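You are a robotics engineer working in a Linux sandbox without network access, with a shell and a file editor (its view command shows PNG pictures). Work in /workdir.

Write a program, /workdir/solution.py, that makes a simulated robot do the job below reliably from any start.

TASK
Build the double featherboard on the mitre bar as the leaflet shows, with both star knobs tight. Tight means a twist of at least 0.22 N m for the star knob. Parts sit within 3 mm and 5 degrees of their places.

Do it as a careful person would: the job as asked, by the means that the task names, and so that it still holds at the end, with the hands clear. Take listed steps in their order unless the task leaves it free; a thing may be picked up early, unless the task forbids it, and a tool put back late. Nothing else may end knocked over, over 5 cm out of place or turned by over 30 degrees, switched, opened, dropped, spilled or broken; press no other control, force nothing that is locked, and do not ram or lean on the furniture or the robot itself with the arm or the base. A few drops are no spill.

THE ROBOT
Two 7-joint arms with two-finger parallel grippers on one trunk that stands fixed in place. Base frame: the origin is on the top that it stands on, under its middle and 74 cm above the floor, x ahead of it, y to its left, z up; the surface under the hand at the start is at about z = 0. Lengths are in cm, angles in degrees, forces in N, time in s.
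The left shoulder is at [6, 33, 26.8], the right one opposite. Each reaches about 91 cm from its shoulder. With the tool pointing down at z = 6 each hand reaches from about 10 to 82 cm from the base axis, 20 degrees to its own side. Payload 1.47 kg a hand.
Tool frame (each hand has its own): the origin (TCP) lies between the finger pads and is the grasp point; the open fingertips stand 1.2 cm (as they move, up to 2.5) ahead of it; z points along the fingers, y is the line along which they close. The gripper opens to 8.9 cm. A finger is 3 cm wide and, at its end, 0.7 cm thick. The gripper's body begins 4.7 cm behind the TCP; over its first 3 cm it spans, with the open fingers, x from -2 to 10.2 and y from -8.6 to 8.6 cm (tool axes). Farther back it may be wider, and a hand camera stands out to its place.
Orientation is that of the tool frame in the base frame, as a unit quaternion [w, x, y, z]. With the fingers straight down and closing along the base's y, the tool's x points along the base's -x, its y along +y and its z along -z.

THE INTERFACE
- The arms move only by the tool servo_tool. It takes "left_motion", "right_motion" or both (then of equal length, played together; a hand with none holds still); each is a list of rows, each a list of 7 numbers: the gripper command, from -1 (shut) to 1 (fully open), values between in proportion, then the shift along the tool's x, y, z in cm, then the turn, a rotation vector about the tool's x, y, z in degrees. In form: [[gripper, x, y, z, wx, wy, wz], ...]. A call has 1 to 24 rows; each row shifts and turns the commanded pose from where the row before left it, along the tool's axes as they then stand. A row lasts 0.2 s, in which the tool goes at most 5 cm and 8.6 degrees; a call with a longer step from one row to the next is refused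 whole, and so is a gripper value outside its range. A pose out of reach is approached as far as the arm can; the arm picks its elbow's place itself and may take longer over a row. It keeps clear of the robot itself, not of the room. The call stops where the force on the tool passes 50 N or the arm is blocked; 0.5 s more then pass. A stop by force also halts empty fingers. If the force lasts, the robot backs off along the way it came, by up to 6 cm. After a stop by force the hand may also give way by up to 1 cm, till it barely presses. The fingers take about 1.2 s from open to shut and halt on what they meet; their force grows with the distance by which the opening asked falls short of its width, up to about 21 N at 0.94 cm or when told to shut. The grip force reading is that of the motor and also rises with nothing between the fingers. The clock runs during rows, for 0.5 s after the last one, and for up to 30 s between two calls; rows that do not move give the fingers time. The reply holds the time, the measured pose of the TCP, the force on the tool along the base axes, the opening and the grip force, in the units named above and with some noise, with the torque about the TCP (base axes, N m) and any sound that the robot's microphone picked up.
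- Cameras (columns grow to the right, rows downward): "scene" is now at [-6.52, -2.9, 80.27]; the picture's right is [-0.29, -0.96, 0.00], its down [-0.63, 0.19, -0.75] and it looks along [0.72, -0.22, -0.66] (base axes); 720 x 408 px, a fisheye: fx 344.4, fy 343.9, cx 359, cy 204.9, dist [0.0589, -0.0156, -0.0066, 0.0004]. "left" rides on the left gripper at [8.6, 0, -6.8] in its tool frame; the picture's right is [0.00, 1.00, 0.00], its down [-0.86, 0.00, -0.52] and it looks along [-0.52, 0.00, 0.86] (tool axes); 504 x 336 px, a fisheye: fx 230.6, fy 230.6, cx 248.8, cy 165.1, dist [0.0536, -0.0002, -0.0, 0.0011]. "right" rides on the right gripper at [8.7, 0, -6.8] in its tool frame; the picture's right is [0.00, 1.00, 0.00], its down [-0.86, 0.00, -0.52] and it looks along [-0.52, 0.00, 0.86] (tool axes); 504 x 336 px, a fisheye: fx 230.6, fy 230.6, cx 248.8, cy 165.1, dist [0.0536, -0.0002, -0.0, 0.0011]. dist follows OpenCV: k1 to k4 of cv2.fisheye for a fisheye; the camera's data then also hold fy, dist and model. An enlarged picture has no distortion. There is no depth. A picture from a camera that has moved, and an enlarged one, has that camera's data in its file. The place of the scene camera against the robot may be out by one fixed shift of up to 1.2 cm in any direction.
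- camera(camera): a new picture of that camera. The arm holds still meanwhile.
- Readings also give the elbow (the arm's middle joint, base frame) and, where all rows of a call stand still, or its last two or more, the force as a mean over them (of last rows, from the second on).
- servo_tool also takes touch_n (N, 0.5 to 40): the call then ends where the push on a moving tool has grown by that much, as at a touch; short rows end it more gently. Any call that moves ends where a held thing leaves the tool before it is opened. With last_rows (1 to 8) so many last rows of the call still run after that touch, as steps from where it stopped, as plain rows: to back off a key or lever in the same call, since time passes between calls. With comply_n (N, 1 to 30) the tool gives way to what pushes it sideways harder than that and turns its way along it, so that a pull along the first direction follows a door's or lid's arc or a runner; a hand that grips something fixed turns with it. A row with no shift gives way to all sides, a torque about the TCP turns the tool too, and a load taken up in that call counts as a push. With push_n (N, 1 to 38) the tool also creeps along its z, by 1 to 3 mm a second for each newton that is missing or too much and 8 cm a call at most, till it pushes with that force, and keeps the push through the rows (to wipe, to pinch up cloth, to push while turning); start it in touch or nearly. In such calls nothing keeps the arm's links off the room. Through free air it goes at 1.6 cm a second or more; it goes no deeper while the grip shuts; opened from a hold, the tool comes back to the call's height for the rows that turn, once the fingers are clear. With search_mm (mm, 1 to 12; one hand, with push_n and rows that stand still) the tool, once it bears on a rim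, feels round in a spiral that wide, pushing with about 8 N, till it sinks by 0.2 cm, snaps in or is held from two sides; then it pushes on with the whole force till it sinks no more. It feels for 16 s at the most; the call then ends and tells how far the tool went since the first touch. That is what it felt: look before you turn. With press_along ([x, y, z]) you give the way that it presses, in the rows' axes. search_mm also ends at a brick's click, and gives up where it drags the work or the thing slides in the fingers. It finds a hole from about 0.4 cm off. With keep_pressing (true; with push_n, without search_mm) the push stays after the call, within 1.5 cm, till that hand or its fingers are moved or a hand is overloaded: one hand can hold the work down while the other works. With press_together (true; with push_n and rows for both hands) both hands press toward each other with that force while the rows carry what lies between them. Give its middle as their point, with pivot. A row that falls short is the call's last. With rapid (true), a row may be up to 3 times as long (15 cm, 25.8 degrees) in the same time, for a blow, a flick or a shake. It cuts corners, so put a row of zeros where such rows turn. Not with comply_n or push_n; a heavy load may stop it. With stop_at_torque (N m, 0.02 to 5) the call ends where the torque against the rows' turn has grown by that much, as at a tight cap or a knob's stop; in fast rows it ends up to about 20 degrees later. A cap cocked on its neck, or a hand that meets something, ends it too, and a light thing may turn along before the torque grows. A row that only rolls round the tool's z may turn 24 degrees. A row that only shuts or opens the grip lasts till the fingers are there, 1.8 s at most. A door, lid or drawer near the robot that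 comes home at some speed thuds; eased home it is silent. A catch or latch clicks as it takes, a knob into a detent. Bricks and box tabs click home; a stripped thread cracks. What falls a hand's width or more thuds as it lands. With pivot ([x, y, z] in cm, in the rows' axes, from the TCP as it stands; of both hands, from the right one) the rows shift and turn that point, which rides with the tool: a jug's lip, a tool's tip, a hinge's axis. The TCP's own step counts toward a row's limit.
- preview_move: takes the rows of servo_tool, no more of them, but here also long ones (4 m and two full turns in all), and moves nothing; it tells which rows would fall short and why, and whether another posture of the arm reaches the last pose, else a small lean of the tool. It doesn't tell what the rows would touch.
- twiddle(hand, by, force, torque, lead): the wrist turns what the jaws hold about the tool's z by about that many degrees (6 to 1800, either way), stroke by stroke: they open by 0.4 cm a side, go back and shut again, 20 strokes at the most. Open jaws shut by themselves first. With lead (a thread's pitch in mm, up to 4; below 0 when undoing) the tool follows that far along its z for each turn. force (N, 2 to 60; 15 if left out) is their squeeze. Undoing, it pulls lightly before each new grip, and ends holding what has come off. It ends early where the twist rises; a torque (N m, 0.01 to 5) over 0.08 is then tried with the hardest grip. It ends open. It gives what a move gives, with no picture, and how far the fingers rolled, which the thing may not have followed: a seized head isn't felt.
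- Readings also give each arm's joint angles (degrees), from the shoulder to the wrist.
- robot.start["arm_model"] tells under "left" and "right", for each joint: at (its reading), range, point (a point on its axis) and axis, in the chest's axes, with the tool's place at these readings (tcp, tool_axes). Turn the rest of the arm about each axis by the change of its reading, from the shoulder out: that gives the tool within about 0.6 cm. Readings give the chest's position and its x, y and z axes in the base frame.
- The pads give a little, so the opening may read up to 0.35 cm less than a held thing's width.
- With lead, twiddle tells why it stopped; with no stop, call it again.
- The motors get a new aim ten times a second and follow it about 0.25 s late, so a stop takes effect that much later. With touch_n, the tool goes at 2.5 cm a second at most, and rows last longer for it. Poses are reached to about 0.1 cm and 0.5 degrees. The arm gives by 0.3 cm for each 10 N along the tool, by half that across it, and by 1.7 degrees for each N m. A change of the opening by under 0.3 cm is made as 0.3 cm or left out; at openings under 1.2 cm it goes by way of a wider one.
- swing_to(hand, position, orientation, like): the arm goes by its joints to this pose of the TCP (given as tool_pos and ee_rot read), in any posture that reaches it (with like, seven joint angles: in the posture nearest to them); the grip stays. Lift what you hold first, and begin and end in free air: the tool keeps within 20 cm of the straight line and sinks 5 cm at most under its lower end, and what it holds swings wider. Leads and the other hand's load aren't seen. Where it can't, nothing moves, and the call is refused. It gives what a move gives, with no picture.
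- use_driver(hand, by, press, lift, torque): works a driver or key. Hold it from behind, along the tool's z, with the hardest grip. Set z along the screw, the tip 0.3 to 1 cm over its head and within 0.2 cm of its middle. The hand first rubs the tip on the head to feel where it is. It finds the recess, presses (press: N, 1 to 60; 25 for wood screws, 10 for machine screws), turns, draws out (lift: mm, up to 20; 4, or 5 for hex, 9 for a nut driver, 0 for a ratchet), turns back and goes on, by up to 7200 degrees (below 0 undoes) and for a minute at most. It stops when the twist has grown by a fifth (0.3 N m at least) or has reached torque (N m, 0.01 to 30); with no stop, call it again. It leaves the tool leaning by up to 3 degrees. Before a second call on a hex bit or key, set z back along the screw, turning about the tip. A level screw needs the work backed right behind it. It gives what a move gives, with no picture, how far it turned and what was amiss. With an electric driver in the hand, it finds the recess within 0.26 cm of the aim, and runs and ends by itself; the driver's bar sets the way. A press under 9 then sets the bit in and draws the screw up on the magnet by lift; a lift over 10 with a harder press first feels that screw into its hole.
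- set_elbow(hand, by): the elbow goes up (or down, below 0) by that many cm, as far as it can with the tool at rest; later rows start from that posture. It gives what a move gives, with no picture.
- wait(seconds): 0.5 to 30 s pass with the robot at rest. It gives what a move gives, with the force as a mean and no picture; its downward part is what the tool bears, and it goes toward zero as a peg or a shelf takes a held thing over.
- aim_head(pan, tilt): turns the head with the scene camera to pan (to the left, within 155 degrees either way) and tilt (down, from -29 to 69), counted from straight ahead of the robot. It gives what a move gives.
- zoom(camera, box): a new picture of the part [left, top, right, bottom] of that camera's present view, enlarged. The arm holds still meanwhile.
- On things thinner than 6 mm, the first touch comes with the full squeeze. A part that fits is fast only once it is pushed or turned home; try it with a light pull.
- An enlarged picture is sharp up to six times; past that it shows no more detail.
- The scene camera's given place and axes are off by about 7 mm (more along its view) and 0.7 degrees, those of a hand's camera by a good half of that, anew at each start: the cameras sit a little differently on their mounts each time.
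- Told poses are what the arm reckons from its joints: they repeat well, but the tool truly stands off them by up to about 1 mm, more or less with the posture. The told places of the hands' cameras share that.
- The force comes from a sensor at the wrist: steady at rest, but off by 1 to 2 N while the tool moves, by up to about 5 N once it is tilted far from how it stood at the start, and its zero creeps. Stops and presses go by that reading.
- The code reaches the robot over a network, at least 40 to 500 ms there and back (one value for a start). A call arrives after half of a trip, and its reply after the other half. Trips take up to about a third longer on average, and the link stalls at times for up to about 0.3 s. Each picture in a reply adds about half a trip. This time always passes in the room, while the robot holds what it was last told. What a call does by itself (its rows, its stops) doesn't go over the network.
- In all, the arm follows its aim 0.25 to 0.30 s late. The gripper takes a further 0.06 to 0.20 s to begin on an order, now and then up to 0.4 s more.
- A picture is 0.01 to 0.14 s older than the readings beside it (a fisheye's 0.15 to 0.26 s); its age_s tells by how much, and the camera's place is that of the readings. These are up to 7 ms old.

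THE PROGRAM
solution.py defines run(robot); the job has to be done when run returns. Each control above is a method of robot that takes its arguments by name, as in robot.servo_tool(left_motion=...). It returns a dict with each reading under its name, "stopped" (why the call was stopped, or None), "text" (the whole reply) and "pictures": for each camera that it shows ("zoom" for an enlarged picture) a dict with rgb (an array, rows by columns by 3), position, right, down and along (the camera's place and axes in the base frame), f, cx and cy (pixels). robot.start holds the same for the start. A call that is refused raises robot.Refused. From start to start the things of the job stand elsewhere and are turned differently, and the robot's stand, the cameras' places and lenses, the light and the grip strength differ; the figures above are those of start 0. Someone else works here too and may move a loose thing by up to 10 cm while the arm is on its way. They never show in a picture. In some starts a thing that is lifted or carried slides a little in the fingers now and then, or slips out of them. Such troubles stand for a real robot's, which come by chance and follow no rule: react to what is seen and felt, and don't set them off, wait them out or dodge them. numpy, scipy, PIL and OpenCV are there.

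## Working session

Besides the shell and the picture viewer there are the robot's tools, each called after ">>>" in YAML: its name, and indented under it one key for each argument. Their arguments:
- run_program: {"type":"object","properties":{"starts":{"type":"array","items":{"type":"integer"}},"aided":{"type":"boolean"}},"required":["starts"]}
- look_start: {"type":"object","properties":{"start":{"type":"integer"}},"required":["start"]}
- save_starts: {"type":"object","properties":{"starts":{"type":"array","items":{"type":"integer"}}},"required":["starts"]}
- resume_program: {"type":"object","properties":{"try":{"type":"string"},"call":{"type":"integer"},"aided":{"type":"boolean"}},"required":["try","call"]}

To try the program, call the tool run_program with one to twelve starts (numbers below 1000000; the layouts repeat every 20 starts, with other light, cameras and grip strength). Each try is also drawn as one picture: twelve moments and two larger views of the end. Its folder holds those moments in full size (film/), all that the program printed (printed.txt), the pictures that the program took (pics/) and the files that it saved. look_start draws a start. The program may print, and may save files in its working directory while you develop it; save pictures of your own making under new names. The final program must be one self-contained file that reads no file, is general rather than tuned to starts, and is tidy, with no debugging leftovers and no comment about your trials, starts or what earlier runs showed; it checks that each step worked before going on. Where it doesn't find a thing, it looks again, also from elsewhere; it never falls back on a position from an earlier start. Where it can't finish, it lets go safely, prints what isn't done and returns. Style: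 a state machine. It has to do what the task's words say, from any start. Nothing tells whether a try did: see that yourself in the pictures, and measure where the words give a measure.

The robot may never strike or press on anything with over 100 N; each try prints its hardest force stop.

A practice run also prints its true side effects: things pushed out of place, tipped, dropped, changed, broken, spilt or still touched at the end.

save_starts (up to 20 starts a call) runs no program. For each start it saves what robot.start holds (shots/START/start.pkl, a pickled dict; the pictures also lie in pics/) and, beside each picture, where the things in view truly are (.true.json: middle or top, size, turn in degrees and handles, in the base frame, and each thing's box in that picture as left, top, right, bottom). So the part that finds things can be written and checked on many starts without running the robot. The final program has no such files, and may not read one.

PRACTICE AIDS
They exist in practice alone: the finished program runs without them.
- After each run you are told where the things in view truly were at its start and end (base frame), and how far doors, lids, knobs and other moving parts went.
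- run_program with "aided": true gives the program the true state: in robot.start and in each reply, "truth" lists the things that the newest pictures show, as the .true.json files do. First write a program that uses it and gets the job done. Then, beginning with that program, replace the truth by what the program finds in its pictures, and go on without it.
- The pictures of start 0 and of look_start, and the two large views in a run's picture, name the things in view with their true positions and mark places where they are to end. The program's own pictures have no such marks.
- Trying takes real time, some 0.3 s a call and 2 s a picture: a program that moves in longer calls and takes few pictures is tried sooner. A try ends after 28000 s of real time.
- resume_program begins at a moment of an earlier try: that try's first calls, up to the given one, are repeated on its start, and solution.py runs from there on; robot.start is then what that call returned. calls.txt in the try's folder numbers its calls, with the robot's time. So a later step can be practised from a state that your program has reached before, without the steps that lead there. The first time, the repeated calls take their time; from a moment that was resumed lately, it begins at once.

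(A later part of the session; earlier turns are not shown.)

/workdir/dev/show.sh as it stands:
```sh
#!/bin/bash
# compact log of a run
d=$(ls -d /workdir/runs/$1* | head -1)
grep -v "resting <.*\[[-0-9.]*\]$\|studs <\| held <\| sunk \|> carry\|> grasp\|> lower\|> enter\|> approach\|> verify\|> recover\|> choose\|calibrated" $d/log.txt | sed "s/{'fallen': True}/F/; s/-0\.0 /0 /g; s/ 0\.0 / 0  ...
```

>>> run_program:
  starts: [7500,7503,7514,7508,7501,7502,7504,7505,7506,7507]
  aided: true

```text
start 7500: the program ran to its end; ended at 1235 s after 572 calls; force stops 0; side effects: none; picture: runs/051_start7500/film.png
truly, at the start (base frame, cm): walnut comb middle [41.8, 26.3, 2.8], turned -86.0 degrees; maple comb middle [41.7, -22.9, 2.8], turned -93.0 degrees; clamp strap middle [40.5, 2.0, 3.2], turned -90.0 degrees; spacer middle [31.5, 22.0, 3.1], turned -90.0 degrees; thick washer middle [25.0, 22.0, 3.3], turned -90.0 degrees; spacer middle [31.5, 28.0, 3.1], turned -90.0 degrees; thick washer middle [25.0, 28.0, 3.3], turned -90.0 degrees; star knob middle [29.5, -18.0, 3.4], turned -90.0 degrees; star knob middle [29.5, -25.5, 3.4], turned -90.0 degrees; featherboard leaflet middle [63.6, 7.9, 13.3], turned -88.0 degrees; featherboard kit board middle [34.5, 2.0, 1.8], turned -90.0 degrees; mitre bar middle [28.5, 2.0, 6.1], turned -90.0 degrees
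truly, at the end (base frame, cm): walnut comb middle [29.8, 1.1, 3.7], turned -89.0 degrees; maple comb middle [29.7, 1.2, 7.5], turned -89.0 degrees; clamp strap middle [28.5, 1.9, 8.7], turned -89.0 degrees; spacer middle [28.6, -2.6, 5.6], turned -98.0 degrees; thick washer middle [28.4, 6.4, 9.2], turned -158.0 degrees; spacer middle [28.5, 6.5, 5.6], turned -76.0 degrees; thick washer middle [28.6, -2.5, 9.2], turned -112.0 degrees; star knob middle [28.4, 6.5, 10.8], turned 107.0 degrees; star knob middle [28.6, -2.5, 10.8], turned 89.0 degrees; mitre bar middle [28.5, 2.0, 6.1], turned -89.0 degrees; featherboard kit board middle [34.5, 2.0, 1.8], turned -90.0 degrees; featherboard leaflet middle [63.6, 7.9, 13.3], turned -88.0 degrees
the walnut comb does not lie as it seemed
the walnut comb has moved
DROP 2.2 [('walnut', [34.9, 2.5, 2.8], -90.0, 180)]
the walnut comb slipped in the fingers or out of them
the walnut comb has moved
the walnut comb lies upside down
DROP 2.7 [('spacer', [28.6, -2.5, 5.6], -98.0, 0), ('spacer', [28.8, 8.2, 5.6], -77.0, 0)]
the spacer slipped in the fingers or out of them
the clamp strap slipped in the fingers or out of them
DROP 6.5 [('thick ', [27.8, 2.7, 9.3], -90.0, 0), ('thick ', [25.0, 28.0, 3.3], -90.0, 0)]
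the thick washer slipped in the fingers or out of them
the featherboard is built
max left elbow y 32.6

start 7503: the program ran to its end; ended at 1143 s after 538 calls; force stops 0; side effects: none; picture: runs/051_start7503/film.png
truly, at the start (base frame, cm): walnut comb middle [41.7, 31.3, 2.8], turned -86.0 degrees; maple comb middle [41.7, -17.8, 2.8], turned -93.0 degrees; clamp strap middle [40.5, 7.0, 3.2], turned -90.0 degrees; spacer middle [31.5, 27.0, 3.1], turned -90.0 degrees; thick washer middle [25.0, 27.0, 3.3], turned -90.0 degrees; spacer middle [31.5, 33.0, 3.1], turned -90.0 degrees; thick washer middle [25.0, 33.0, 3.3], turned -90.0 degrees; star knob middle [29.5, -13.0, 3.4], turned -90.0 degrees; star knob middle [29.5, -20.5, 3.4], turned -90.0 degrees; mitre bar middle [28.5, 7.0, 6.1], turned -90.0 degrees; featherboard kit board middle [34.5, 7.0, 1.8], turned -90.0 degrees; featherboard leaflet middle [62.8, 8.6, 13.3], turned -90.0 degrees
truly, at the end (base frame, cm): walnut comb middle [29.7, 6.4, 3.7], turned -89.0 degrees; maple comb middle [29.6, 6.3, 7.5], turned -89.0 degrees; clamp strap middle [28.4, 7.1, 8.7], turned -89.0 degrees; spacer middle [28.4, 11.6, 5.6], turned -89.0 degrees; thick washer middle [28.5, 2.7, 9.2], turned -108.0 degrees; spacer middle [28.6, 2.6, 5.6], turned -89.0 degrees; thick washer middle [28.4, 11.6, 9.2], turned -68.0 degrees; star knob middle [28.4, 11.6, 10.8], turned 106.0 degrees; star knob middle [28.6, 2.6, 10.8], turned 104.0 degrees; mitre bar middle [28.5, 7.1, 6.1], turned -89.0 degrees; featherboard kit board middle [34.5, 7.0, 1.8], turned -90.0 degrees; featherboard leaflet middle [62.8, 8.6, 13.3], turned -90.0 degrees
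DROP 1.4 [('walnut', [35.1, 7.0, 2.8], -89.0, 180)]
the walnut comb slipped in the fingers or out of them
the walnut comb has moved
the fingers had no room at the walnut comb
the walnut comb lies upside down
DROP 6.2 [('spacer', [28.9, 6.7, 5.6], -90.0, 0), ('spacer', [31.5, 33.0, 3.1], -90.0, 0)]
the spacer slipped in the fingers or out of them
DROP 7.9 [('spacer', [28.4, 11.6, 5.6], -90.0, 0), ('spacer', [29.1, 8.7, 5.6], -90.0, 0)]
the spacer slipped in the fingers or out of them
the featherboard is built
max left elbow y 33.09

start 7514: the program ran to its end; ended at 420 s after 242 calls; force stops 0; side effects: none; picture: runs/051_start7514/film.png
truly, at the start (base frame, cm): walnut comb middle [41.7, 11.3, 2.8], turned -86.0 degrees; maple comb middle [41.7, -37.8, 2.8], turned -93.0 degrees; clamp strap middle [40.5, -13.0, 3.2], turned -90.0 degrees; spacer middle [31.5, 7.0, 3.1], turned -90.0 degrees; thick washer middle [25.0, 7.0, 3.3], turned -90.0 degrees; spacer middle [31.5, 13.0, 3.1], turned -90.0 degrees; thick washer middle [25.0, 13.0, 3.3], turned -90.0 degrees; star knob middle [29.5, -33.0, 3.4], turned -90.0 degrees; star knob middle [29.5, -40.5, 3.4], turned -90.0 degrees; mitre bar middle [28.5, -13.0, 6.1], turned -90.0 degrees; featherboard kit board middle [34.5, -13.0, 1.8], turned -90.0 degrees; featherboard leaflet middle [63.4, -14.9, 13.3], turned -92.0 degrees
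truly, at the end (base frame, cm): walnut comb middle [29.6, -13.7, 3.7], turned -90.0 degrees; maple comb middle [41.7, -37.8, 2.8], turned -93.0 degrees; clamp strap middle [40.5, -13.0, 3.2], turned -90.0 degrees; spacer middle [28.5, -17.4, 5.6], turned -90.0 degrees; thick washer middle [25.0, 7.0, 3.3], turned -90.0 degrees; spacer middle [43.9, 15.2, 3.1], turned 3.0 degrees; thick washer middle [25.0, 13.0, 3.3], turned -90.0 degrees; star knob middle [29.5, -33.0, 3.4], turned -90.0 degrees; star knob middle [29.5, -40.5, 3.4], turned -90.0 degrees; mitre bar middle [28.5, -12.9, 6.1], turned -90.0 degrees; featherboard kit board middle [34.5, -13.0, 1.8], turned -90.0 degrees; featherboard leaflet middle [63.4, -14.9, 13.3], turned -92.0 degrees
the walnut comb slipped in the fingers or out of them
DROP 2.9 [('spacer', [28.5, -17.4, 5.6], -90.0, 0), ('spacer', [42.3, 17.5, 3.2], -127.0, 90)]
the spacer slipped in the fingers or out of them
the spacer is no longer where it was
the spacer has to be stood up
the left arm fell short: stopped in row 15 (left hand): the arm was blocked; the commanded pose is now the mea
the left arm fell short: stopped in row 3 (left hand): the arm was blocked; the commanded pose is now the meas
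the left arm fell short: stopped in row 2 (left hand): the arm was blocked (forearm on something outside); the
not done: spacer, maple comb, clamp strap, thick washer, thick washer, star knob, star knob
max left elbow y 38.12

start 7508: the program ran to its end; ended at 746 s after 399 calls; force stops 0; side effects: none; picture: runs/051_start7508/film.png
truly, at the start (base frame, cm): walnut comb middle [41.7, 16.3, 2.8], turned -86.0 degrees; maple comb middle [41.7, -32.8, 2.8], turned -93.0 degrees; clamp strap middle [40.5, -8.0, 3.2], turned -90.0 degrees; spacer middle [31.5, 12.0, 3.1], turned -90.0 degrees; thick washer middle [25.0, 12.0, 3.3], turned -90.0 degrees; spacer middle [31.5, 18.0, 3.1], turned -90.0 degrees; thick washer middle [25.0, 18.0, 3.3], turned -90.0 degrees; star knob middle [29.5, -28.0, 3.4], turned -90.0 degrees; star knob middle [29.5, -35.5, 3.4], turned -90.0 degrees; featherboard kit board middle [34.5, -8.0, 1.8], turned -90.0 degrees; mitre bar middle [28.5, -8.0, 6.1], turned -90.0 degrees; featherboard leaflet middle [63.1, -6.7, 13.3], turned -86.0 degrees
truly, at the end (base frame, cm): walnut comb middle [29.7, -8.8, 3.7], turned -90.0 degrees; maple comb middle [29.6, -8.8, 7.5], turned -90.0 degrees; clamp strap middle [34.2, -7.9, 2.4], turned -92.0 degrees; spacer middle [28.5, -12.4, 5.6], turned -90.0 degrees; thick washer middle [25.0, 12.0, 3.3], turned -90.0 degrees; spacer middle [28.4, -3.4, 5.6], turned -90.0 degrees; thick washer middle [25.0, 18.0, 3.3], turned -90.0 degrees; star knob middle [29.5, -28.0, 3.4], turned -90.0 degrees; star knob middle [29.5, -35.5, 3.4], turned -90.0 degrees; mitre bar middle [28.5, -8.0, 6.1], turned -90.0 degrees; featherboard kit board middle [34.5, -8.0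, 1.8], turned -90.0 degrees; featherboard leaflet middle [63.1, -6.7, 13.3], turned -86.0 degrees
DROP 5.6 [('clamp ', [34.2, -7.9, 2.4], -92.0, 180)]
the clamp strap slipped in the fingers or out of them
the fingers had no room at the clamp strap
the right hand cannot get at the clamp strap
the right hand cannot get at the clamp strap
the right hand cannot get at the clamp strap
the clamp strap is no longer where it was
the right hand cannot get at the clamp strap
the right hand cannot get at the clamp strap
the right hand cannot get at the clamp strap
the right hand cannot get at the clamp strap
the right hand cannot get at the clamp strap
the right hand cannot get at the clamp strap
the right hand cannot get at the clamp strap
the right hand cannot get at the clamp strap
the right hand cannot get at the clamp strap
not done: clamp strap, thick washer, thick washer, star knob, star knob
max left elbow y 32.61

start 7501: the program ran to its end; ended at 1052 s after 578 calls; force stops 0; side effects: none; picture: runs/051_start7501/film.png
truly, at the start (base frame, cm): walnut comb middle [41.7, 21.3, 2.8], turned -86.0 degrees; maple comb middle [41.7, -27.8, 2.8], turned -93.0 degrees; clamp strap middle [40.5, -3.0, 3.2], turned -90.0 degrees; spacer middle [31.5, 17.0, 3.1], turned -90.0 degrees; thick washer middle [25.0, 17.0, 3.3], turned -90.0 degrees; spacer middle [31.5, 23.0, 3.1], turned -90.0 degrees; thick washer middle [25.0, 23.0, 3.3], turned -90.0 degrees; star knob middle [29.5, -23.0, 3.4], turned -90.0 degrees; star knob middle [29.5, -30.5, 3.4], turned -90.0 degrees; mitre bar middle [28.5, -3.0, 6.1], turned -90.0 degrees; featherboard kit board middle [34.5, -3.0, 1.8], turned -90.0 degrees; featherboard leaflet middle [64.1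, 7.0, 13.3], turned -91.0 degrees
truly, at the end (base frame, cm): walnut comb middle [29.6, -3.8, 3.7], turned -90.0 degrees; maple comb middle [29.7, -3.9, 7.5], turned -90.0 degrees; clamp strap middle [28.5, -3.0, 8.7], turned -90.0 degrees; spacer middle [28.4, -7.5, 5.6], turned -90.0 degrees; thick washer middle [28.5, -7.5, 9.3], turned 171.0 degrees; spacer middle [28.4, 1.5, 5.6], turned -92.0 degrees; thick washer middle [27.7, 6.7, 3.1], turned -90.0 degrees; star knob middle [29.5, -23.0, 3.4], turned -90.0 degrees; star knob middle [29.5, -30.5, 3.4], turned -90.0 degrees; mitre bar middle [28.5, -3.0, 6.1], turned -90.0 degrees; featherboard kit board middle [34.5, -3.0, 1.8], turned -90.0 degrees; featherboard leaflet middle [64.1, 7.0, 13.3], turned -91.0 degrees
DROP 2.4 [('maple ', [35.7, -5.8, 3.2], -89.0, 171)]
the maple comb slipped in the fingers or out of them
the maple comb has moved
the fingers had no room at the maple comb
the maple comb lies upside down
DROP 8.5 [('thick ', [27.6, -0.4, 9.3], -90.0, 0), ('thick ', [25.0, 23.0, 3.3], -90.0, 0)]
the thick washer slipped in the fingers or out of them
the fingers did not get hold of the thick washer
the thick washer has moved
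DROP 6.3 [('thick ', [28.5, -7.5, 9.3], 171.0, 180), ('thick ', [27.7, 6.7, 3.1], -90.0, 0)]
the thick washer slipped in the fingers or out of them
the thick washer is no longer where it was
the thick washer is no longer where it was
the thick washer is no longer where it was
the thick washer has moved
the thick washer has moved
the thick washer has moved
the thick washer has moved
the thick washer is no longer where it was
the thick washer is no longer where it was
the thick washer has moved
the thick washer is no longer where it was
no loose thick washer is in sight
not done: thick washer, star knob, star knob
max left elbow y 36.51

start 7502: the program ran to its end; ended at 1204 s after 579 calls; force stops 0; side effects: none; picture: runs/051_start7502/film.png
truly, at the start (base frame, cm): walnut comb middle [41.7, 21.3, 2.8], turned -86.0 degrees; maple comb middle [41.7, -27.8, 2.8], turned -93.0 degrees; clamp strap middle [40.5, -3.0, 3.2], turned -90.0 degrees; spacer middle [31.5, 17.0, 3.1], turned -90.0 degrees; thick washer middle [25.0, 17.0, 3.3], turned -90.0 degrees; spacer middle [31.5, 23.0, 3.1], turned -90.0 degrees; thick washer middle [25.0, 23.0, 3.3], turned -90.0 degrees; star knob middle [29.5, -23.0, 3.4], turned -90.0 degrees; star knob middle [29.5, -30.5, 3.4], turned -90.0 degrees; featherboard leaflet middle [62.9, -11.4, 13.3], turned -91.0 degrees; featherboard kit board middle [34.5, -3.0, 1.8], turned -90.0 degrees; mitre bar middle [28.5, -3.0, 6.1], turned -90.0 degrees
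truly, at the end (base frame, cm): walnut comb middle [29.7, -3.7, 3.7], turned -89.0 degrees; maple comb middle [29.6, -3.7, 7.5], turned -89.0 degrees; clamp strap middle [28.4, -3.0, 8.7], turned -89.0 degrees; spacer middle [28.5, -7.5, 5.6], turned -87.0 degrees; thick washer middle [28.5, -7.5, 9.2], turned -88.0 degrees; spacer middle [28.4, 1.6, 5.6], turned -70.0 degrees; thick washer middle [28.4, 1.5, 9.2], turned -89.0 degrees; star knob middle [28.4, 1.5, 10.8], turned 106.0 degrees; star knob middle [28.6, -7.5, 10.8], turned 104.0 degrees; mitre bar middle [28.5, -3.0, 6.1], turned -89.0 degrees; featherboard kit board middle [34.5, -3.0, 1.8], turned -90.0 degrees; featherboard leaflet middle [62.9, -11.4, 13.3], turned -91.0 degrees
DROP 2.6 [('walnut', [34.9, -2.5, 2.8], -92.0, 180)]
the walnut comb slipped in the fingers or out of them
the walnut comb has moved
the walnut comb lies upside down
DROP 2.8 [('spacer', [28.5, -7.4, 5.6], -90.0, 0), ('spacer', [28.8, 3.4, 5.6], -72.0, 0)]
the spacer slipped in the fingers or out of them
DROP 2.7 [('maple ', [36.0, -5.8, 3.2], -91.0, 170)]
the maple comb slipped in the fingers or out of them
the maple comb has moved
the fingers had no room at the maple comb
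the maple comb lies upside down
the featherboard is built
max left elbow y 33.1

start 7504: the program ran to its end; ended at 1113 s after 578 calls; force stops 0; side effects: none; picture: runs/051_start7504/film.png
truly, at the start (base frame, cm): walnut comb middle [41.7, 21.3, 2.8], turned -86.0 degrees; maple comb middle [41.7, -27.8, 2.8], turned -93.0 degrees; clamp strap middle [40.5, -3.0, 3.2], turned -90.0 degrees; spacer middle [31.5, 17.0, 3.1], turned -90.0 degrees; thick washer middle [25.0, 17.0, 3.3], turned -90.0 degrees; spacer middle [31.5, 23.0, 3.1], turned -90.0 degrees; thick washer middle [25.0, 23.0, 3.3], turned -90.0 degrees; star knob middle [29.5, -23.0, 3.4], turned -90.0 degrees; star knob middle [29.5, -30.5, 3.4], turned -90.0 degrees; mitre bar middle [28.5, -3.0, 6.1], turned -90.0 degrees; featherboard kit board middle [34.5, -3.0, 1.8], turned -90.0 degrees; featherboard leaflet middle [62.9, -2.6, 13.3], turned -91.0 degrees
truly, at the end (base frame, cm): walnut comb middle [29.7, -3.8, 3.7], turned -89.0 degrees; maple comb middle [29.6, -3.8, 7.5], turned -89.0 degrees; clamp strap middle [28.4, -3.0, 8.7], turned -89.0 degrees; spacer middle [28.5, -7.5, 5.6], turned -88.0 degrees; thick washer middle [28.6, -7.5, 9.2], turned -174.0 degrees; spacer middle [28.4, 1.5, 5.6], turned -89.0 degrees; thick washer middle [28.4, 1.4, 9.2], turned -89.0 degrees; star knob middle [28.4, 1.5, 10.8], turned 166.0 degrees; star knob middle [28.6, -7.5, 10.8], turned -136.0 degrees; mitre bar middle [28.5, -3.0, 6.1], turned -89.0 degrees; featherboard kit board middle [34.5, -3.0, 1.8], turned -90.0 degrees; featherboard leaflet middle [62.9, -2.6, 13.3], turned -91.0 degrees
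DROP 4.5 [('clamp ', [32.4, -3.0, 8.4], -90.0, 6)]
the clamp strap slipped in the fingers or out of them
DROP 6.5 [('thick ', [27.6, -2.4, 9.3], -91.0, 0), ('thick ', [25.0, 23.0, 3.3], -90.0, 0)]
the thick washer slipped in the fingers or out of them
the thick washer slipped in the fingers or out of them
the star knob does not lie as it seemed
the star knob has moved
DROP 1.1 [('star k', [23.0, -29.0, 3.4], -93.0, 0), ('star k', [37.5, -3.1, 3.7], -4.0, 167)]
the star knob slipped in the fingers or out of them
the star knob is no longer where it was
the star knob has to be stood up
the star knob has to be stood up
the featherboard is built
max left elbow y 33.2

start 7505: the program ran to its end; ended at 1006 s after 521 calls; force stops 0; side effects: none; picture: runs/051_start7505/film.png
truly, at the start (base frame, cm): walnut comb middle [41.7, 26.3, 2.8], turned -86.0 degrees; maple comb middle [41.7, -22.8, 2.8], turned -93.0 degrees; clamp strap middle [40.5, 2.0, 3.2], turned -90.0 degrees; spacer middle [31.5, 22.0, 3.1], turned -90.0 degrees; thick washer middle [25.0, 22.0, 3.3], turned -90.0 degrees; spacer middle [31.5, 28.0, 3.1], turned -90.0 degrees; thick washer middle [25.0, 28.0, 3.3], turned -90.0 degrees; star knob middle [29.5, -18.0, 3.4], turned -90.0 degrees; star knob middle [29.5, -25.5, 3.4], turned -90.0 degrees; mitre bar middle [28.5, 2.0, 6.1], turned -90.0 degrees; featherboard kit board middle [34.5, 2.0, 1.8], turned -90.0 degrees; featherboard leaflet middle [63.5, 0.5, 13.3], turned -92.0 degrees
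truly, at the end (base frame, cm): walnut comb middle [29.7, 1.3, 3.7], turned -89.0 degrees; maple comb middle [29.6, 1.3, 7.5], turned -89.0 degrees; clamp strap middle [28.4, 2.1, 8.7], turned -89.0 degrees; spacer middle [28.5, -2.3, 5.6], turned 125.0 degrees; thick washer middle [28.4, 6.6, 9.2], turned -156.0 degrees; spacer middle [28.4, 6.6, 5.6], turned -89.0 degrees; thick washer middle [28.6, -2.4, 9.2], turned -65.0 degrees; star knob middle [28.4, 6.6, 10.8], turned 106.0 degrees; star knob middle [28.6, -2.4, 10.8], turned 102.0 degrees; mitre bar middle [28.5, 2.1, 6.1], turned -89.0 degrees; featherboard kit board middle [34.5, 2.0, 1.8], turned -90.0 degrees; featherboard leaflet middle [63.5, 0.5, 13.3], turned -92.0 degrees
DROP 2.9 [('spacer', [28.1, 4.8, 5.6], 123.0, 180), ('spacer', [31.5, 28.0, 3.1], -90.0, 0)]
the spacer slipped in the fingers or out of them
the spacer has moved
DROP 1.4 [('thick ', [28.5, -1.4, 9.8], -87.0, 31), ('thick ', [25.0, 28.0, 3.3], -90.0, 0)]
the thick washer slipped in the fingers or out of them
the fingers did not get hold of the thick washer
DROP 7.0 [('thick ', [28.5, 6.7, 9.3], -157.0, 0), ('thick ', [27.9, 3.0, 9.3], -113.0, 0)]
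the thick washer slipped in the fingers or out of them
the fingers did not get hold of the thick washer
the featherboard is built
max left elbow y 32.9

start 7506: the program ran to its end; ended at 974 s after 514 calls; force stops 0; side effects: none; picture: runs/051_start7506/film.png
truly, at the start (base frame, cm): walnut comb middle [41.7, 21.3, 2.8], turned -86.0 degrees; maple comb middle [41.7, -27.8, 2.8], turned -93.0 degrees; clamp strap middle [40.5, -3.0, 3.2], turned -90.0 degrees; spacer middle [31.5, 17.0, 3.1], turned -90.0 degrees; thick washer middle [25.0, 17.0, 3.3], turned -90.0 degrees; spacer middle [31.5, 23.0, 3.1], turned -90.0 degrees; thick washer middle [25.0, 23.0, 3.3], turned -90.0 degrees; star knob middle [29.5, -23.0, 3.4], turned -90.0 degrees; star knob middle [29.5, -30.5, 3.4], turned -90.0 degrees; mitre bar middle [28.5, -3.0, 6.1], turned -90.0 degrees; featherboard kit board middle [34.5, -3.0, 1.8], turned -90.0 degrees; featherboard leaflet middle [63.3, 4.0, 13.3], turned -93.0 degrees
truly, at the end (base frame, cm): walnut comb middle [29.5, -3.7, 3.7], turned -90.0 degrees; maple comb middle [29.7, -3.7, 7.5], turned -90.0 degrees; clamp strap middle [28.4, -2.8, 8.7], turned -90.0 degrees; spacer middle [28.3, -7.4, 5.6], turned -98.0 degrees; thick washer middle [28.4, -7.5, 9.3], turned -91.0 degrees; spacer middle [28.4, 1.5, 5.6], turned -86.0 degrees; thick washer middle [27.8, 6.4, 3.1], turned -91.0 degrees; star knob middle [29.5, -23.0, 3.4], turned -90.0 degrees; star knob middle [29.5, -30.5, 3.4], turned -90.0 degrees; mitre bar middle [28.4, -2.9, 6.1], turned -90.0 degrees; featherboard kit board middle [34.5, -3.0, 1.8], turned -90.0 degrees; featherboard leaflet middle [63.3, 4.0, 13.3],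 turned -93.0 degrees
DROP 7.3 [('maple ', [34.2, -9.2, 4.1], -90.0, 33)]
the maple comb slipped in the fingers or out of them
the fingers had no room at the maple comb
the fingers had no room at the maple comb
DROP 6.3 [('thick ', [28.4, -7.5, 9.3], -91.0, 0), ('thick ', [27.8, 6.4, 3.1], -91.0, 0)]
the thick washer slipped in the fingers or out of them
the thick washer is no longer where it was
the thick washer is no longer where it was
the thick washer is no longer where it was
the thick washer is no longer where it was
the thick washer is no longer where it was
no loose thick washer is in sight
the thick washer is no longer where it was
the thick washer is no longer where it was
the thick washer is no longer where it was
no loose thick washer is in sight
not done: thick washer, star knob, star knob
max left elbow y 42.69

start 7507: the program ran to its end; ended at 1215 s after 556 calls; force stops 0; side effects: none; picture: runs/051_start7507/film.png
truly, at the start (base frame, cm): walnut comb middle [41.8, 21.3, 2.8], turned -86.0 degrees; maple comb middle [41.7, -27.9, 2.8], turned -93.0 degrees; clamp strap middle [40.5, -3.0, 3.2], turned -90.0 degrees; spacer middle [31.5, 17.0, 3.1], turned -90.0 degrees; thick washer middle [25.0, 17.0, 3.3], turned -90.0 degrees; spacer middle [31.5, 23.0, 3.1], turned -90.0 degrees; thick washer middle [25.0, 23.0, 3.3], turned -90.0 degrees; star knob middle [29.5, -23.0, 3.4], turned -90.0 degrees; star knob middle [29.5, -30.5, 3.4], turned -90.0 degrees; featherboard leaflet middle [64.0, -2.1, 13.3], turned -91.0 degrees; featherboard kit board middle [34.5, -3.0, 1.8], turned -90.0 degrees; mitre bar middle [28.5, -3.0, 6.1], turned -90.0 degrees
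truly, at the end (base frame, cm): walnut comb middle [29.7, -3.9, 3.7], turned -90.0 degrees; maple comb middle [29.8, -3.8, 7.5], turned -89.0 degrees; clamp strap middle [28.6, -3.1, 8.7], turned -89.0 degrees; spacer middle [28.5, -7.6, 5.6], turned -90.0 degrees; thick washer middle [28.6, -7.6, 9.2], turned -89.0 degrees; spacer middle [28.4, 1.4, 5.6], turned -79.0 degrees; thick washer middle [28.5, 1.4, 9.2], turned -87.0 degrees; star knob middle [28.6, -7.6, 10.8], turned -137.0 degrees; star knob middle [28.4, 1.4, 10.8], turned 108.0 degrees; mitre bar middle [28.5, -3.1, 6.1], turned -89.0 degrees; featherboard kit board middle [34.5, -3.0, 1.8], turned -90.0 degrees; featherboard leaflet middle [64.0, -2.1, 13.3], turned -91.0 degrees
DROP 8.8 [('maple ', [34.1, -10.3, 4.2], -90.0, 35)]
the maple comb slipped in the fingers or out of them
the fingers had no room at the maple comb
the fingers had no room at the maple comb
DROP 2.5 [('star k', [35.9, -1.4, 3.4], -64.0, 180), ('star k', [29.5, -30.5, 3.4], -90.0, 0)]
the star knob slipped in the fingers or out of them
the star knob is no longer where it was
the star knob has to be stood up
the star knob has to be stood up
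DROP 4.4 [('star k', [30.8, -5.7, 9.7], -29.0, 0), ('star k', [28.4, 1.5, 10.8], 108.0, 0)]
the star knob slipped in the fingers or out of them
the featherboard is built
max left elbow y 33.11
```

```bash
cd /workdir; dev/show.sh 051_start7514 150 | sed -n '/DROP/,$p' | grep -v "loose  \[" | head -32; grep -v "truth\|zoom" runs/051_start7514/trace.txt | tail -24 | cut -c1-200; dev/show.sh 051_start7508 150 | sed -n '/DROP/,$p' | grep -v "loose F \[\]" | head -12
```

```text
  #165 DROP 2.90 [('spacer', [28.5, -17.4, 5.6], -90.0, 0), ('spacer', [42.3, 17.5, 3.2], -127.0, 90)]
#165 the spacer slipped in the fingers or out of them
  #173 verify <-0.00 0.01 0.00|0 0 0.0> -0.04 absent: [0.04]
  #183 loose F []
  #184 loose F []
#184 the spacer is no longer where it was
#184 > survey 
  #189 loose F []
  #189 loose F []
#189 > search 
  #192 loose F []
  #196 loose F [spacer<41.73 16.66 3.28|-45.5 82.7 44.5> m0.80 t0.77]
  #200 grasp_for <41.70 16.61 4.87|-10.0 -18.3 -57.0> 4.20
  #204 loose F [spacer<41.47 18.30 3.06|29.4 84.9 -30.5> m0.90 t0.78]
  #204 grasp_for <41.42 18.34 4.87|6.7 -19.2 38.0> 4.20
  #210 resting <41.45 18.23 3.24|28.7 86.2 -29.3> [0.93 0.98]
  #210 resting <42.97 18.73 0.00|0 0 -38.4> [0.50 -0.07]
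  #210 resting <42.44 17.45 2.00|0 0 -38.4> [0.37 0.41]
  #210 grasp_for <41.40 18.27 4.87|6.5 -19.3 36.7> 4.20
#213 the spacer has to be stood up
#213 > set_down 
  #213 rest_for <43.15 16.64 4.70|78.8 21.1 -131.1>
#217 the left arm fell short: stopped in row 15 (left hand): the arm was blocked; the commanded pose is now the measured one
#219 > set_down 
  #219 rest_for <43.15 16.64 4.70|78.8 21.1 -131.1>
#221 the left arm fell short: stopped in row 3 (left hand): the arm was blocked; the commanded pose is now the measured one
#223 > set_down 
  #223 rest_for <43.15 16.64 4.70|78.8 21.1 -131.1>
#225 the left arm fell short: stopped in row 2 (left hand): the arm was blocked (forearm on something outside); the commanded pose is now the measured
#225 > give_up 
#227 > set_down 
  #227 rest_for <43.15 16.64 4.70|78.8 21.1 -131.1>
215 servo_tool left 368.4 [41.31, 18.35, 20.03] F [-0.5, 0.4, -0.6] T [-0.06, -0.08, 0.0] w 2.41 e 26.57 j4 152.5 j7 134.4 g 25.6  
216 servo_tool left 371.5 [41.36, 18.32, 20.0] F [-0.2, 0.6, -0.4] T [-0.08, -0.01, 0.03] w 2.41 e 31.41 j4 132.0 j7 56.7 g 24.9  
217 servo_tool left 375.8 [42.98, 15.97, 19.86] F [-1.0, 1.1, -0.7] T [-0.13, -0.16, -0.06] w 2.41 e 37.0 j4 173.3 j7 -3.3 g 24.6 stopped in row 15 (left hand): the arm was blocked; the commanded pose
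218 servo_tool left 377.2 [42.96, 15.97, 19.84] F [-1.2, 1.0, -0.6] T [-0.11, -0.17, -0.04] w 2.41 e 37.11 j4 173.4 j7 -3.3 g 24.9  ['hardest press of base, trunk or arm so far: 58 N', 'stops so far: 
219 servo_tool left 378.9 [42.96, 15.97, 19.84] F [-1.0, 1.1, -0.6] T [-0.12, -0.16, -0.06] w 2.41 e 37.11 j4 173.4 j7 -3.3 g 25.7  ['hardest press of base, trunk or arm so far: 58 N', 'stops so far: 
220 servo_tool left 380.9 [42.93, 15.97, 21.91] F [-0.8, 0.9, -0.8] T [-0.12, -0.16, -0.05] w 2.41 e 37.59 j4 172.4 j7 -5.2 g 25.0  ['hardest press of base, trunk or arm so far: 58 N', 'stops so far: 
221 servo_tool left 382.2 [43.08, 16.18, 21.48] F [-0.8, 1.0, -0.7] T [-0.12, -0.15, -0.05] w 2.41 e 38.12 j4 173.4 j7 -6.5 g 24.7 stopped in row 3 (left hand): the arm was blocked; the commanded pose
222 servo_tool left 383.6 [43.09, 16.19, 21.5] F [-0.8, 1.1, -0.6] T [-0.12, -0.13, -0.07] w 2.41 e 38.12 j4 173.4 j7 -6.5 g 25.4  ['the left forearm leant on something, up to 11 N', 'hardest press of
223 servo_tool left 385.3 [43.09, 16.19, 21.5] F [-1.0, 1.0, -0.7] T [-0.11, -0.16, -0.04] w 2.41 e 38.12 j4 173.4 j7 -6.5 g 25.1  ['the left forearm leant on something, up to 10 N', 'hardest press of
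224 servo_tool left 387.0 [42.92, 16.0, 21.66] F [-0.9, 1.1, -1.0] T [-0.14, -0.18, -0.05] w 2.41 e 38.1 j4 173.2 j7 -6.8 g 24.6 stopped in row 3 (left hand): the arm was blocked (forearm on something
225 servo_tool left 388.1 [42.95, 16.05, 21.71] F [-0.8, 0.9, -0.6] T [-0.1, -0.12, -0.05] w 2.41 e 38.1 j4 173.1 j7 -7.0 g 24.7 stopped in row 2 (left hand): the arm was blocked (forearm on something
226 servo_tool left 389.5 [42.95, 16.05, 21.7] F [-1.0, 1.0, -0.9] T [-0.12, -0.18, -0.04] w 2.41 e 38.1 j4 173.2 j7 -6.9 g 24.7  ['the left forearm leant on something, up to 9 N', 'hardest press of b
227 servo_tool left 391.2 [42.95, 16.05, 21.7] F [-0.9, 0.9, -0.9] T [-0.11, -0.17, -0.04] w 2.41 e 38.1 j4 173.2 j7 -6.9 g 25.6  ['hardest press of base, trunk or arm so far: 58 N', 'stops so far: 4'
228 servo_tool left 394.4 [43.04, 14.83, 23.14] F [-1.1, 1.1, -0.9] T [-0.13, -0.2, -0.04] w 2.41 e 37.2 j4 171.1 j7 -5.8 g 24.9 stopped in row 4 (left hand): the arm was blocked (forearm on something
229 servo_tool left 395.7 [43.24, 15.61, 22.39] F [-0.9, 1.1, -0.7] T [-0.12, -0.15, -0.05] w 2.41 e 38.0 j4 173.1 j7 -8.0 g 24.7 stopped in row 2 (left hand): the arm was blocked; the commanded pose 
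230 servo_tool left 397.1 [43.24, 15.61, 22.37] F [-0.7, 1.1, -0.8] T [-0.13, -0.14, -0.06] w 2.41 e 38.0 j4 173.1 j7 -8.0 g 25.1  ['hardest press of base, trunk or arm so far: 89 N', 'stops so far: 6
231 servo_tool left 398.8 [43.24, 15.61, 22.37] F [-1.0, 0.9, -0.8] T [-0.12, -0.16, -0.03] w 2.41 e 38.0 j4 173.1 j7 -8.0 g 25.3  ['hardest press of base, trunk or arm so far: 89 N', 'stops so far: 6
232 servo_tool left 404.3 [43.18, 15.68, 12.9] F [-1.0, 1.0, -0.6] T [-0.1, -0.14, -0.04] w 2.41 e 28.9 j4 173.1 j7 7.6 g 24.4  ['hardest press of base, trunk or arm so far: 89 N', 'stops so far: 6']
233 servo_tool left 409.4 [43.11, 15.66, 4.85] F [-1.1, 0.8, 0.5] T [-0.12, -0.15, -0.04] w 2.41 e 20.71 j4 165.6 j7 14.7 g 25.5 stopped in row 22 (left hand): the force on the tool changed by as much
234 servo_tool left 410.8 [43.11, 15.67, 4.84] F [-0.8, 0.8, -0.6] T [-0.09, -0.14, -0.02] w 3.65 e 20.62 j4 165.6 j7 14.7 g 0.0  ['hardest press of base, trunk or arm so far: 89 N', 'stops so far: 6'
235 servo_tool left 412.3 [41.21, 16.5, 6.31] F [-0.9, 0.8, -0.7] T [-0.1, -0.17, -0.03] w 3.65 e 21.61 j4 170.5 j7 13.8 g 0.1  ['hardest press of base, trunk or arm so far: 89 N', 'stops so far: 6']
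236 servo_tool left 414.8 [41.27, 16.48, 16.03] F [-1.1, 0.8, -0.8] T [-0.11, -0.19, -0.03] w 3.65 e 34.09 j4 178.3 j7 1.1 g 0.1  ['hardest press of base, trunk or arm so far: 89 N', 'stops so far: 6'
237 servo_tool left 417.2 [41.15, 15.08, 19.77] F [-1.0, 1.2, -0.7] T [-0.14, -0.17, -0.07] w 3.65 e 37.22 j4 176.9 j7 -6.0 g 0.0 stopped in row 2 (left hand): the arm was blocked (forearm on somethin
238 swing_to left 420.3 [35.36, 13.91, 23.97] F [0.1, 0.0, 0.0] T [-0.01, 0.01, 0.01] w 3.65 e 26.29 j4 137.1 j7 103.3 g 0.0  ['hardest press of base, trunk or arm so far: 89 N', 'stops so far: 7']
  #205 DROP 5.59 [('clamp ', [34.2, -7.9, 2.4], -92.0, 180)]
#205 the clamp strap slipped in the fingers or out of them
  #213 verify <0.07 -0.00 -0.00|0 0 -0.1> 0.08 absent: [-0.01]
  #217 loose  []
  #217 loose F [clamp <33.74 -7.34 4.07|13.2 14.4 1.5> m0.72 t0.96]
#217 > push_out 
#217 the fingers had no room at the clamp strap
#217 > survey 
  #222 loose  [star k<29.53 -35.46 1.98|0 0 -0.3> m0.83 t1.24 star k<29.47 -28.00 1.99|0 0 0.4> m0.80 t1.14]
  #222 loose  [thick <24.99 11.99 3.20|0 0 0.0> m0.90 t1.15 thick <25.00 18.00 3.20|0 0 0.0> m0.87 t0.99]
#222 > search 
  #232 loose F [clamp <34.19 -7.94 1.95|0 0 177.8> m0.92 t0.74]
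```

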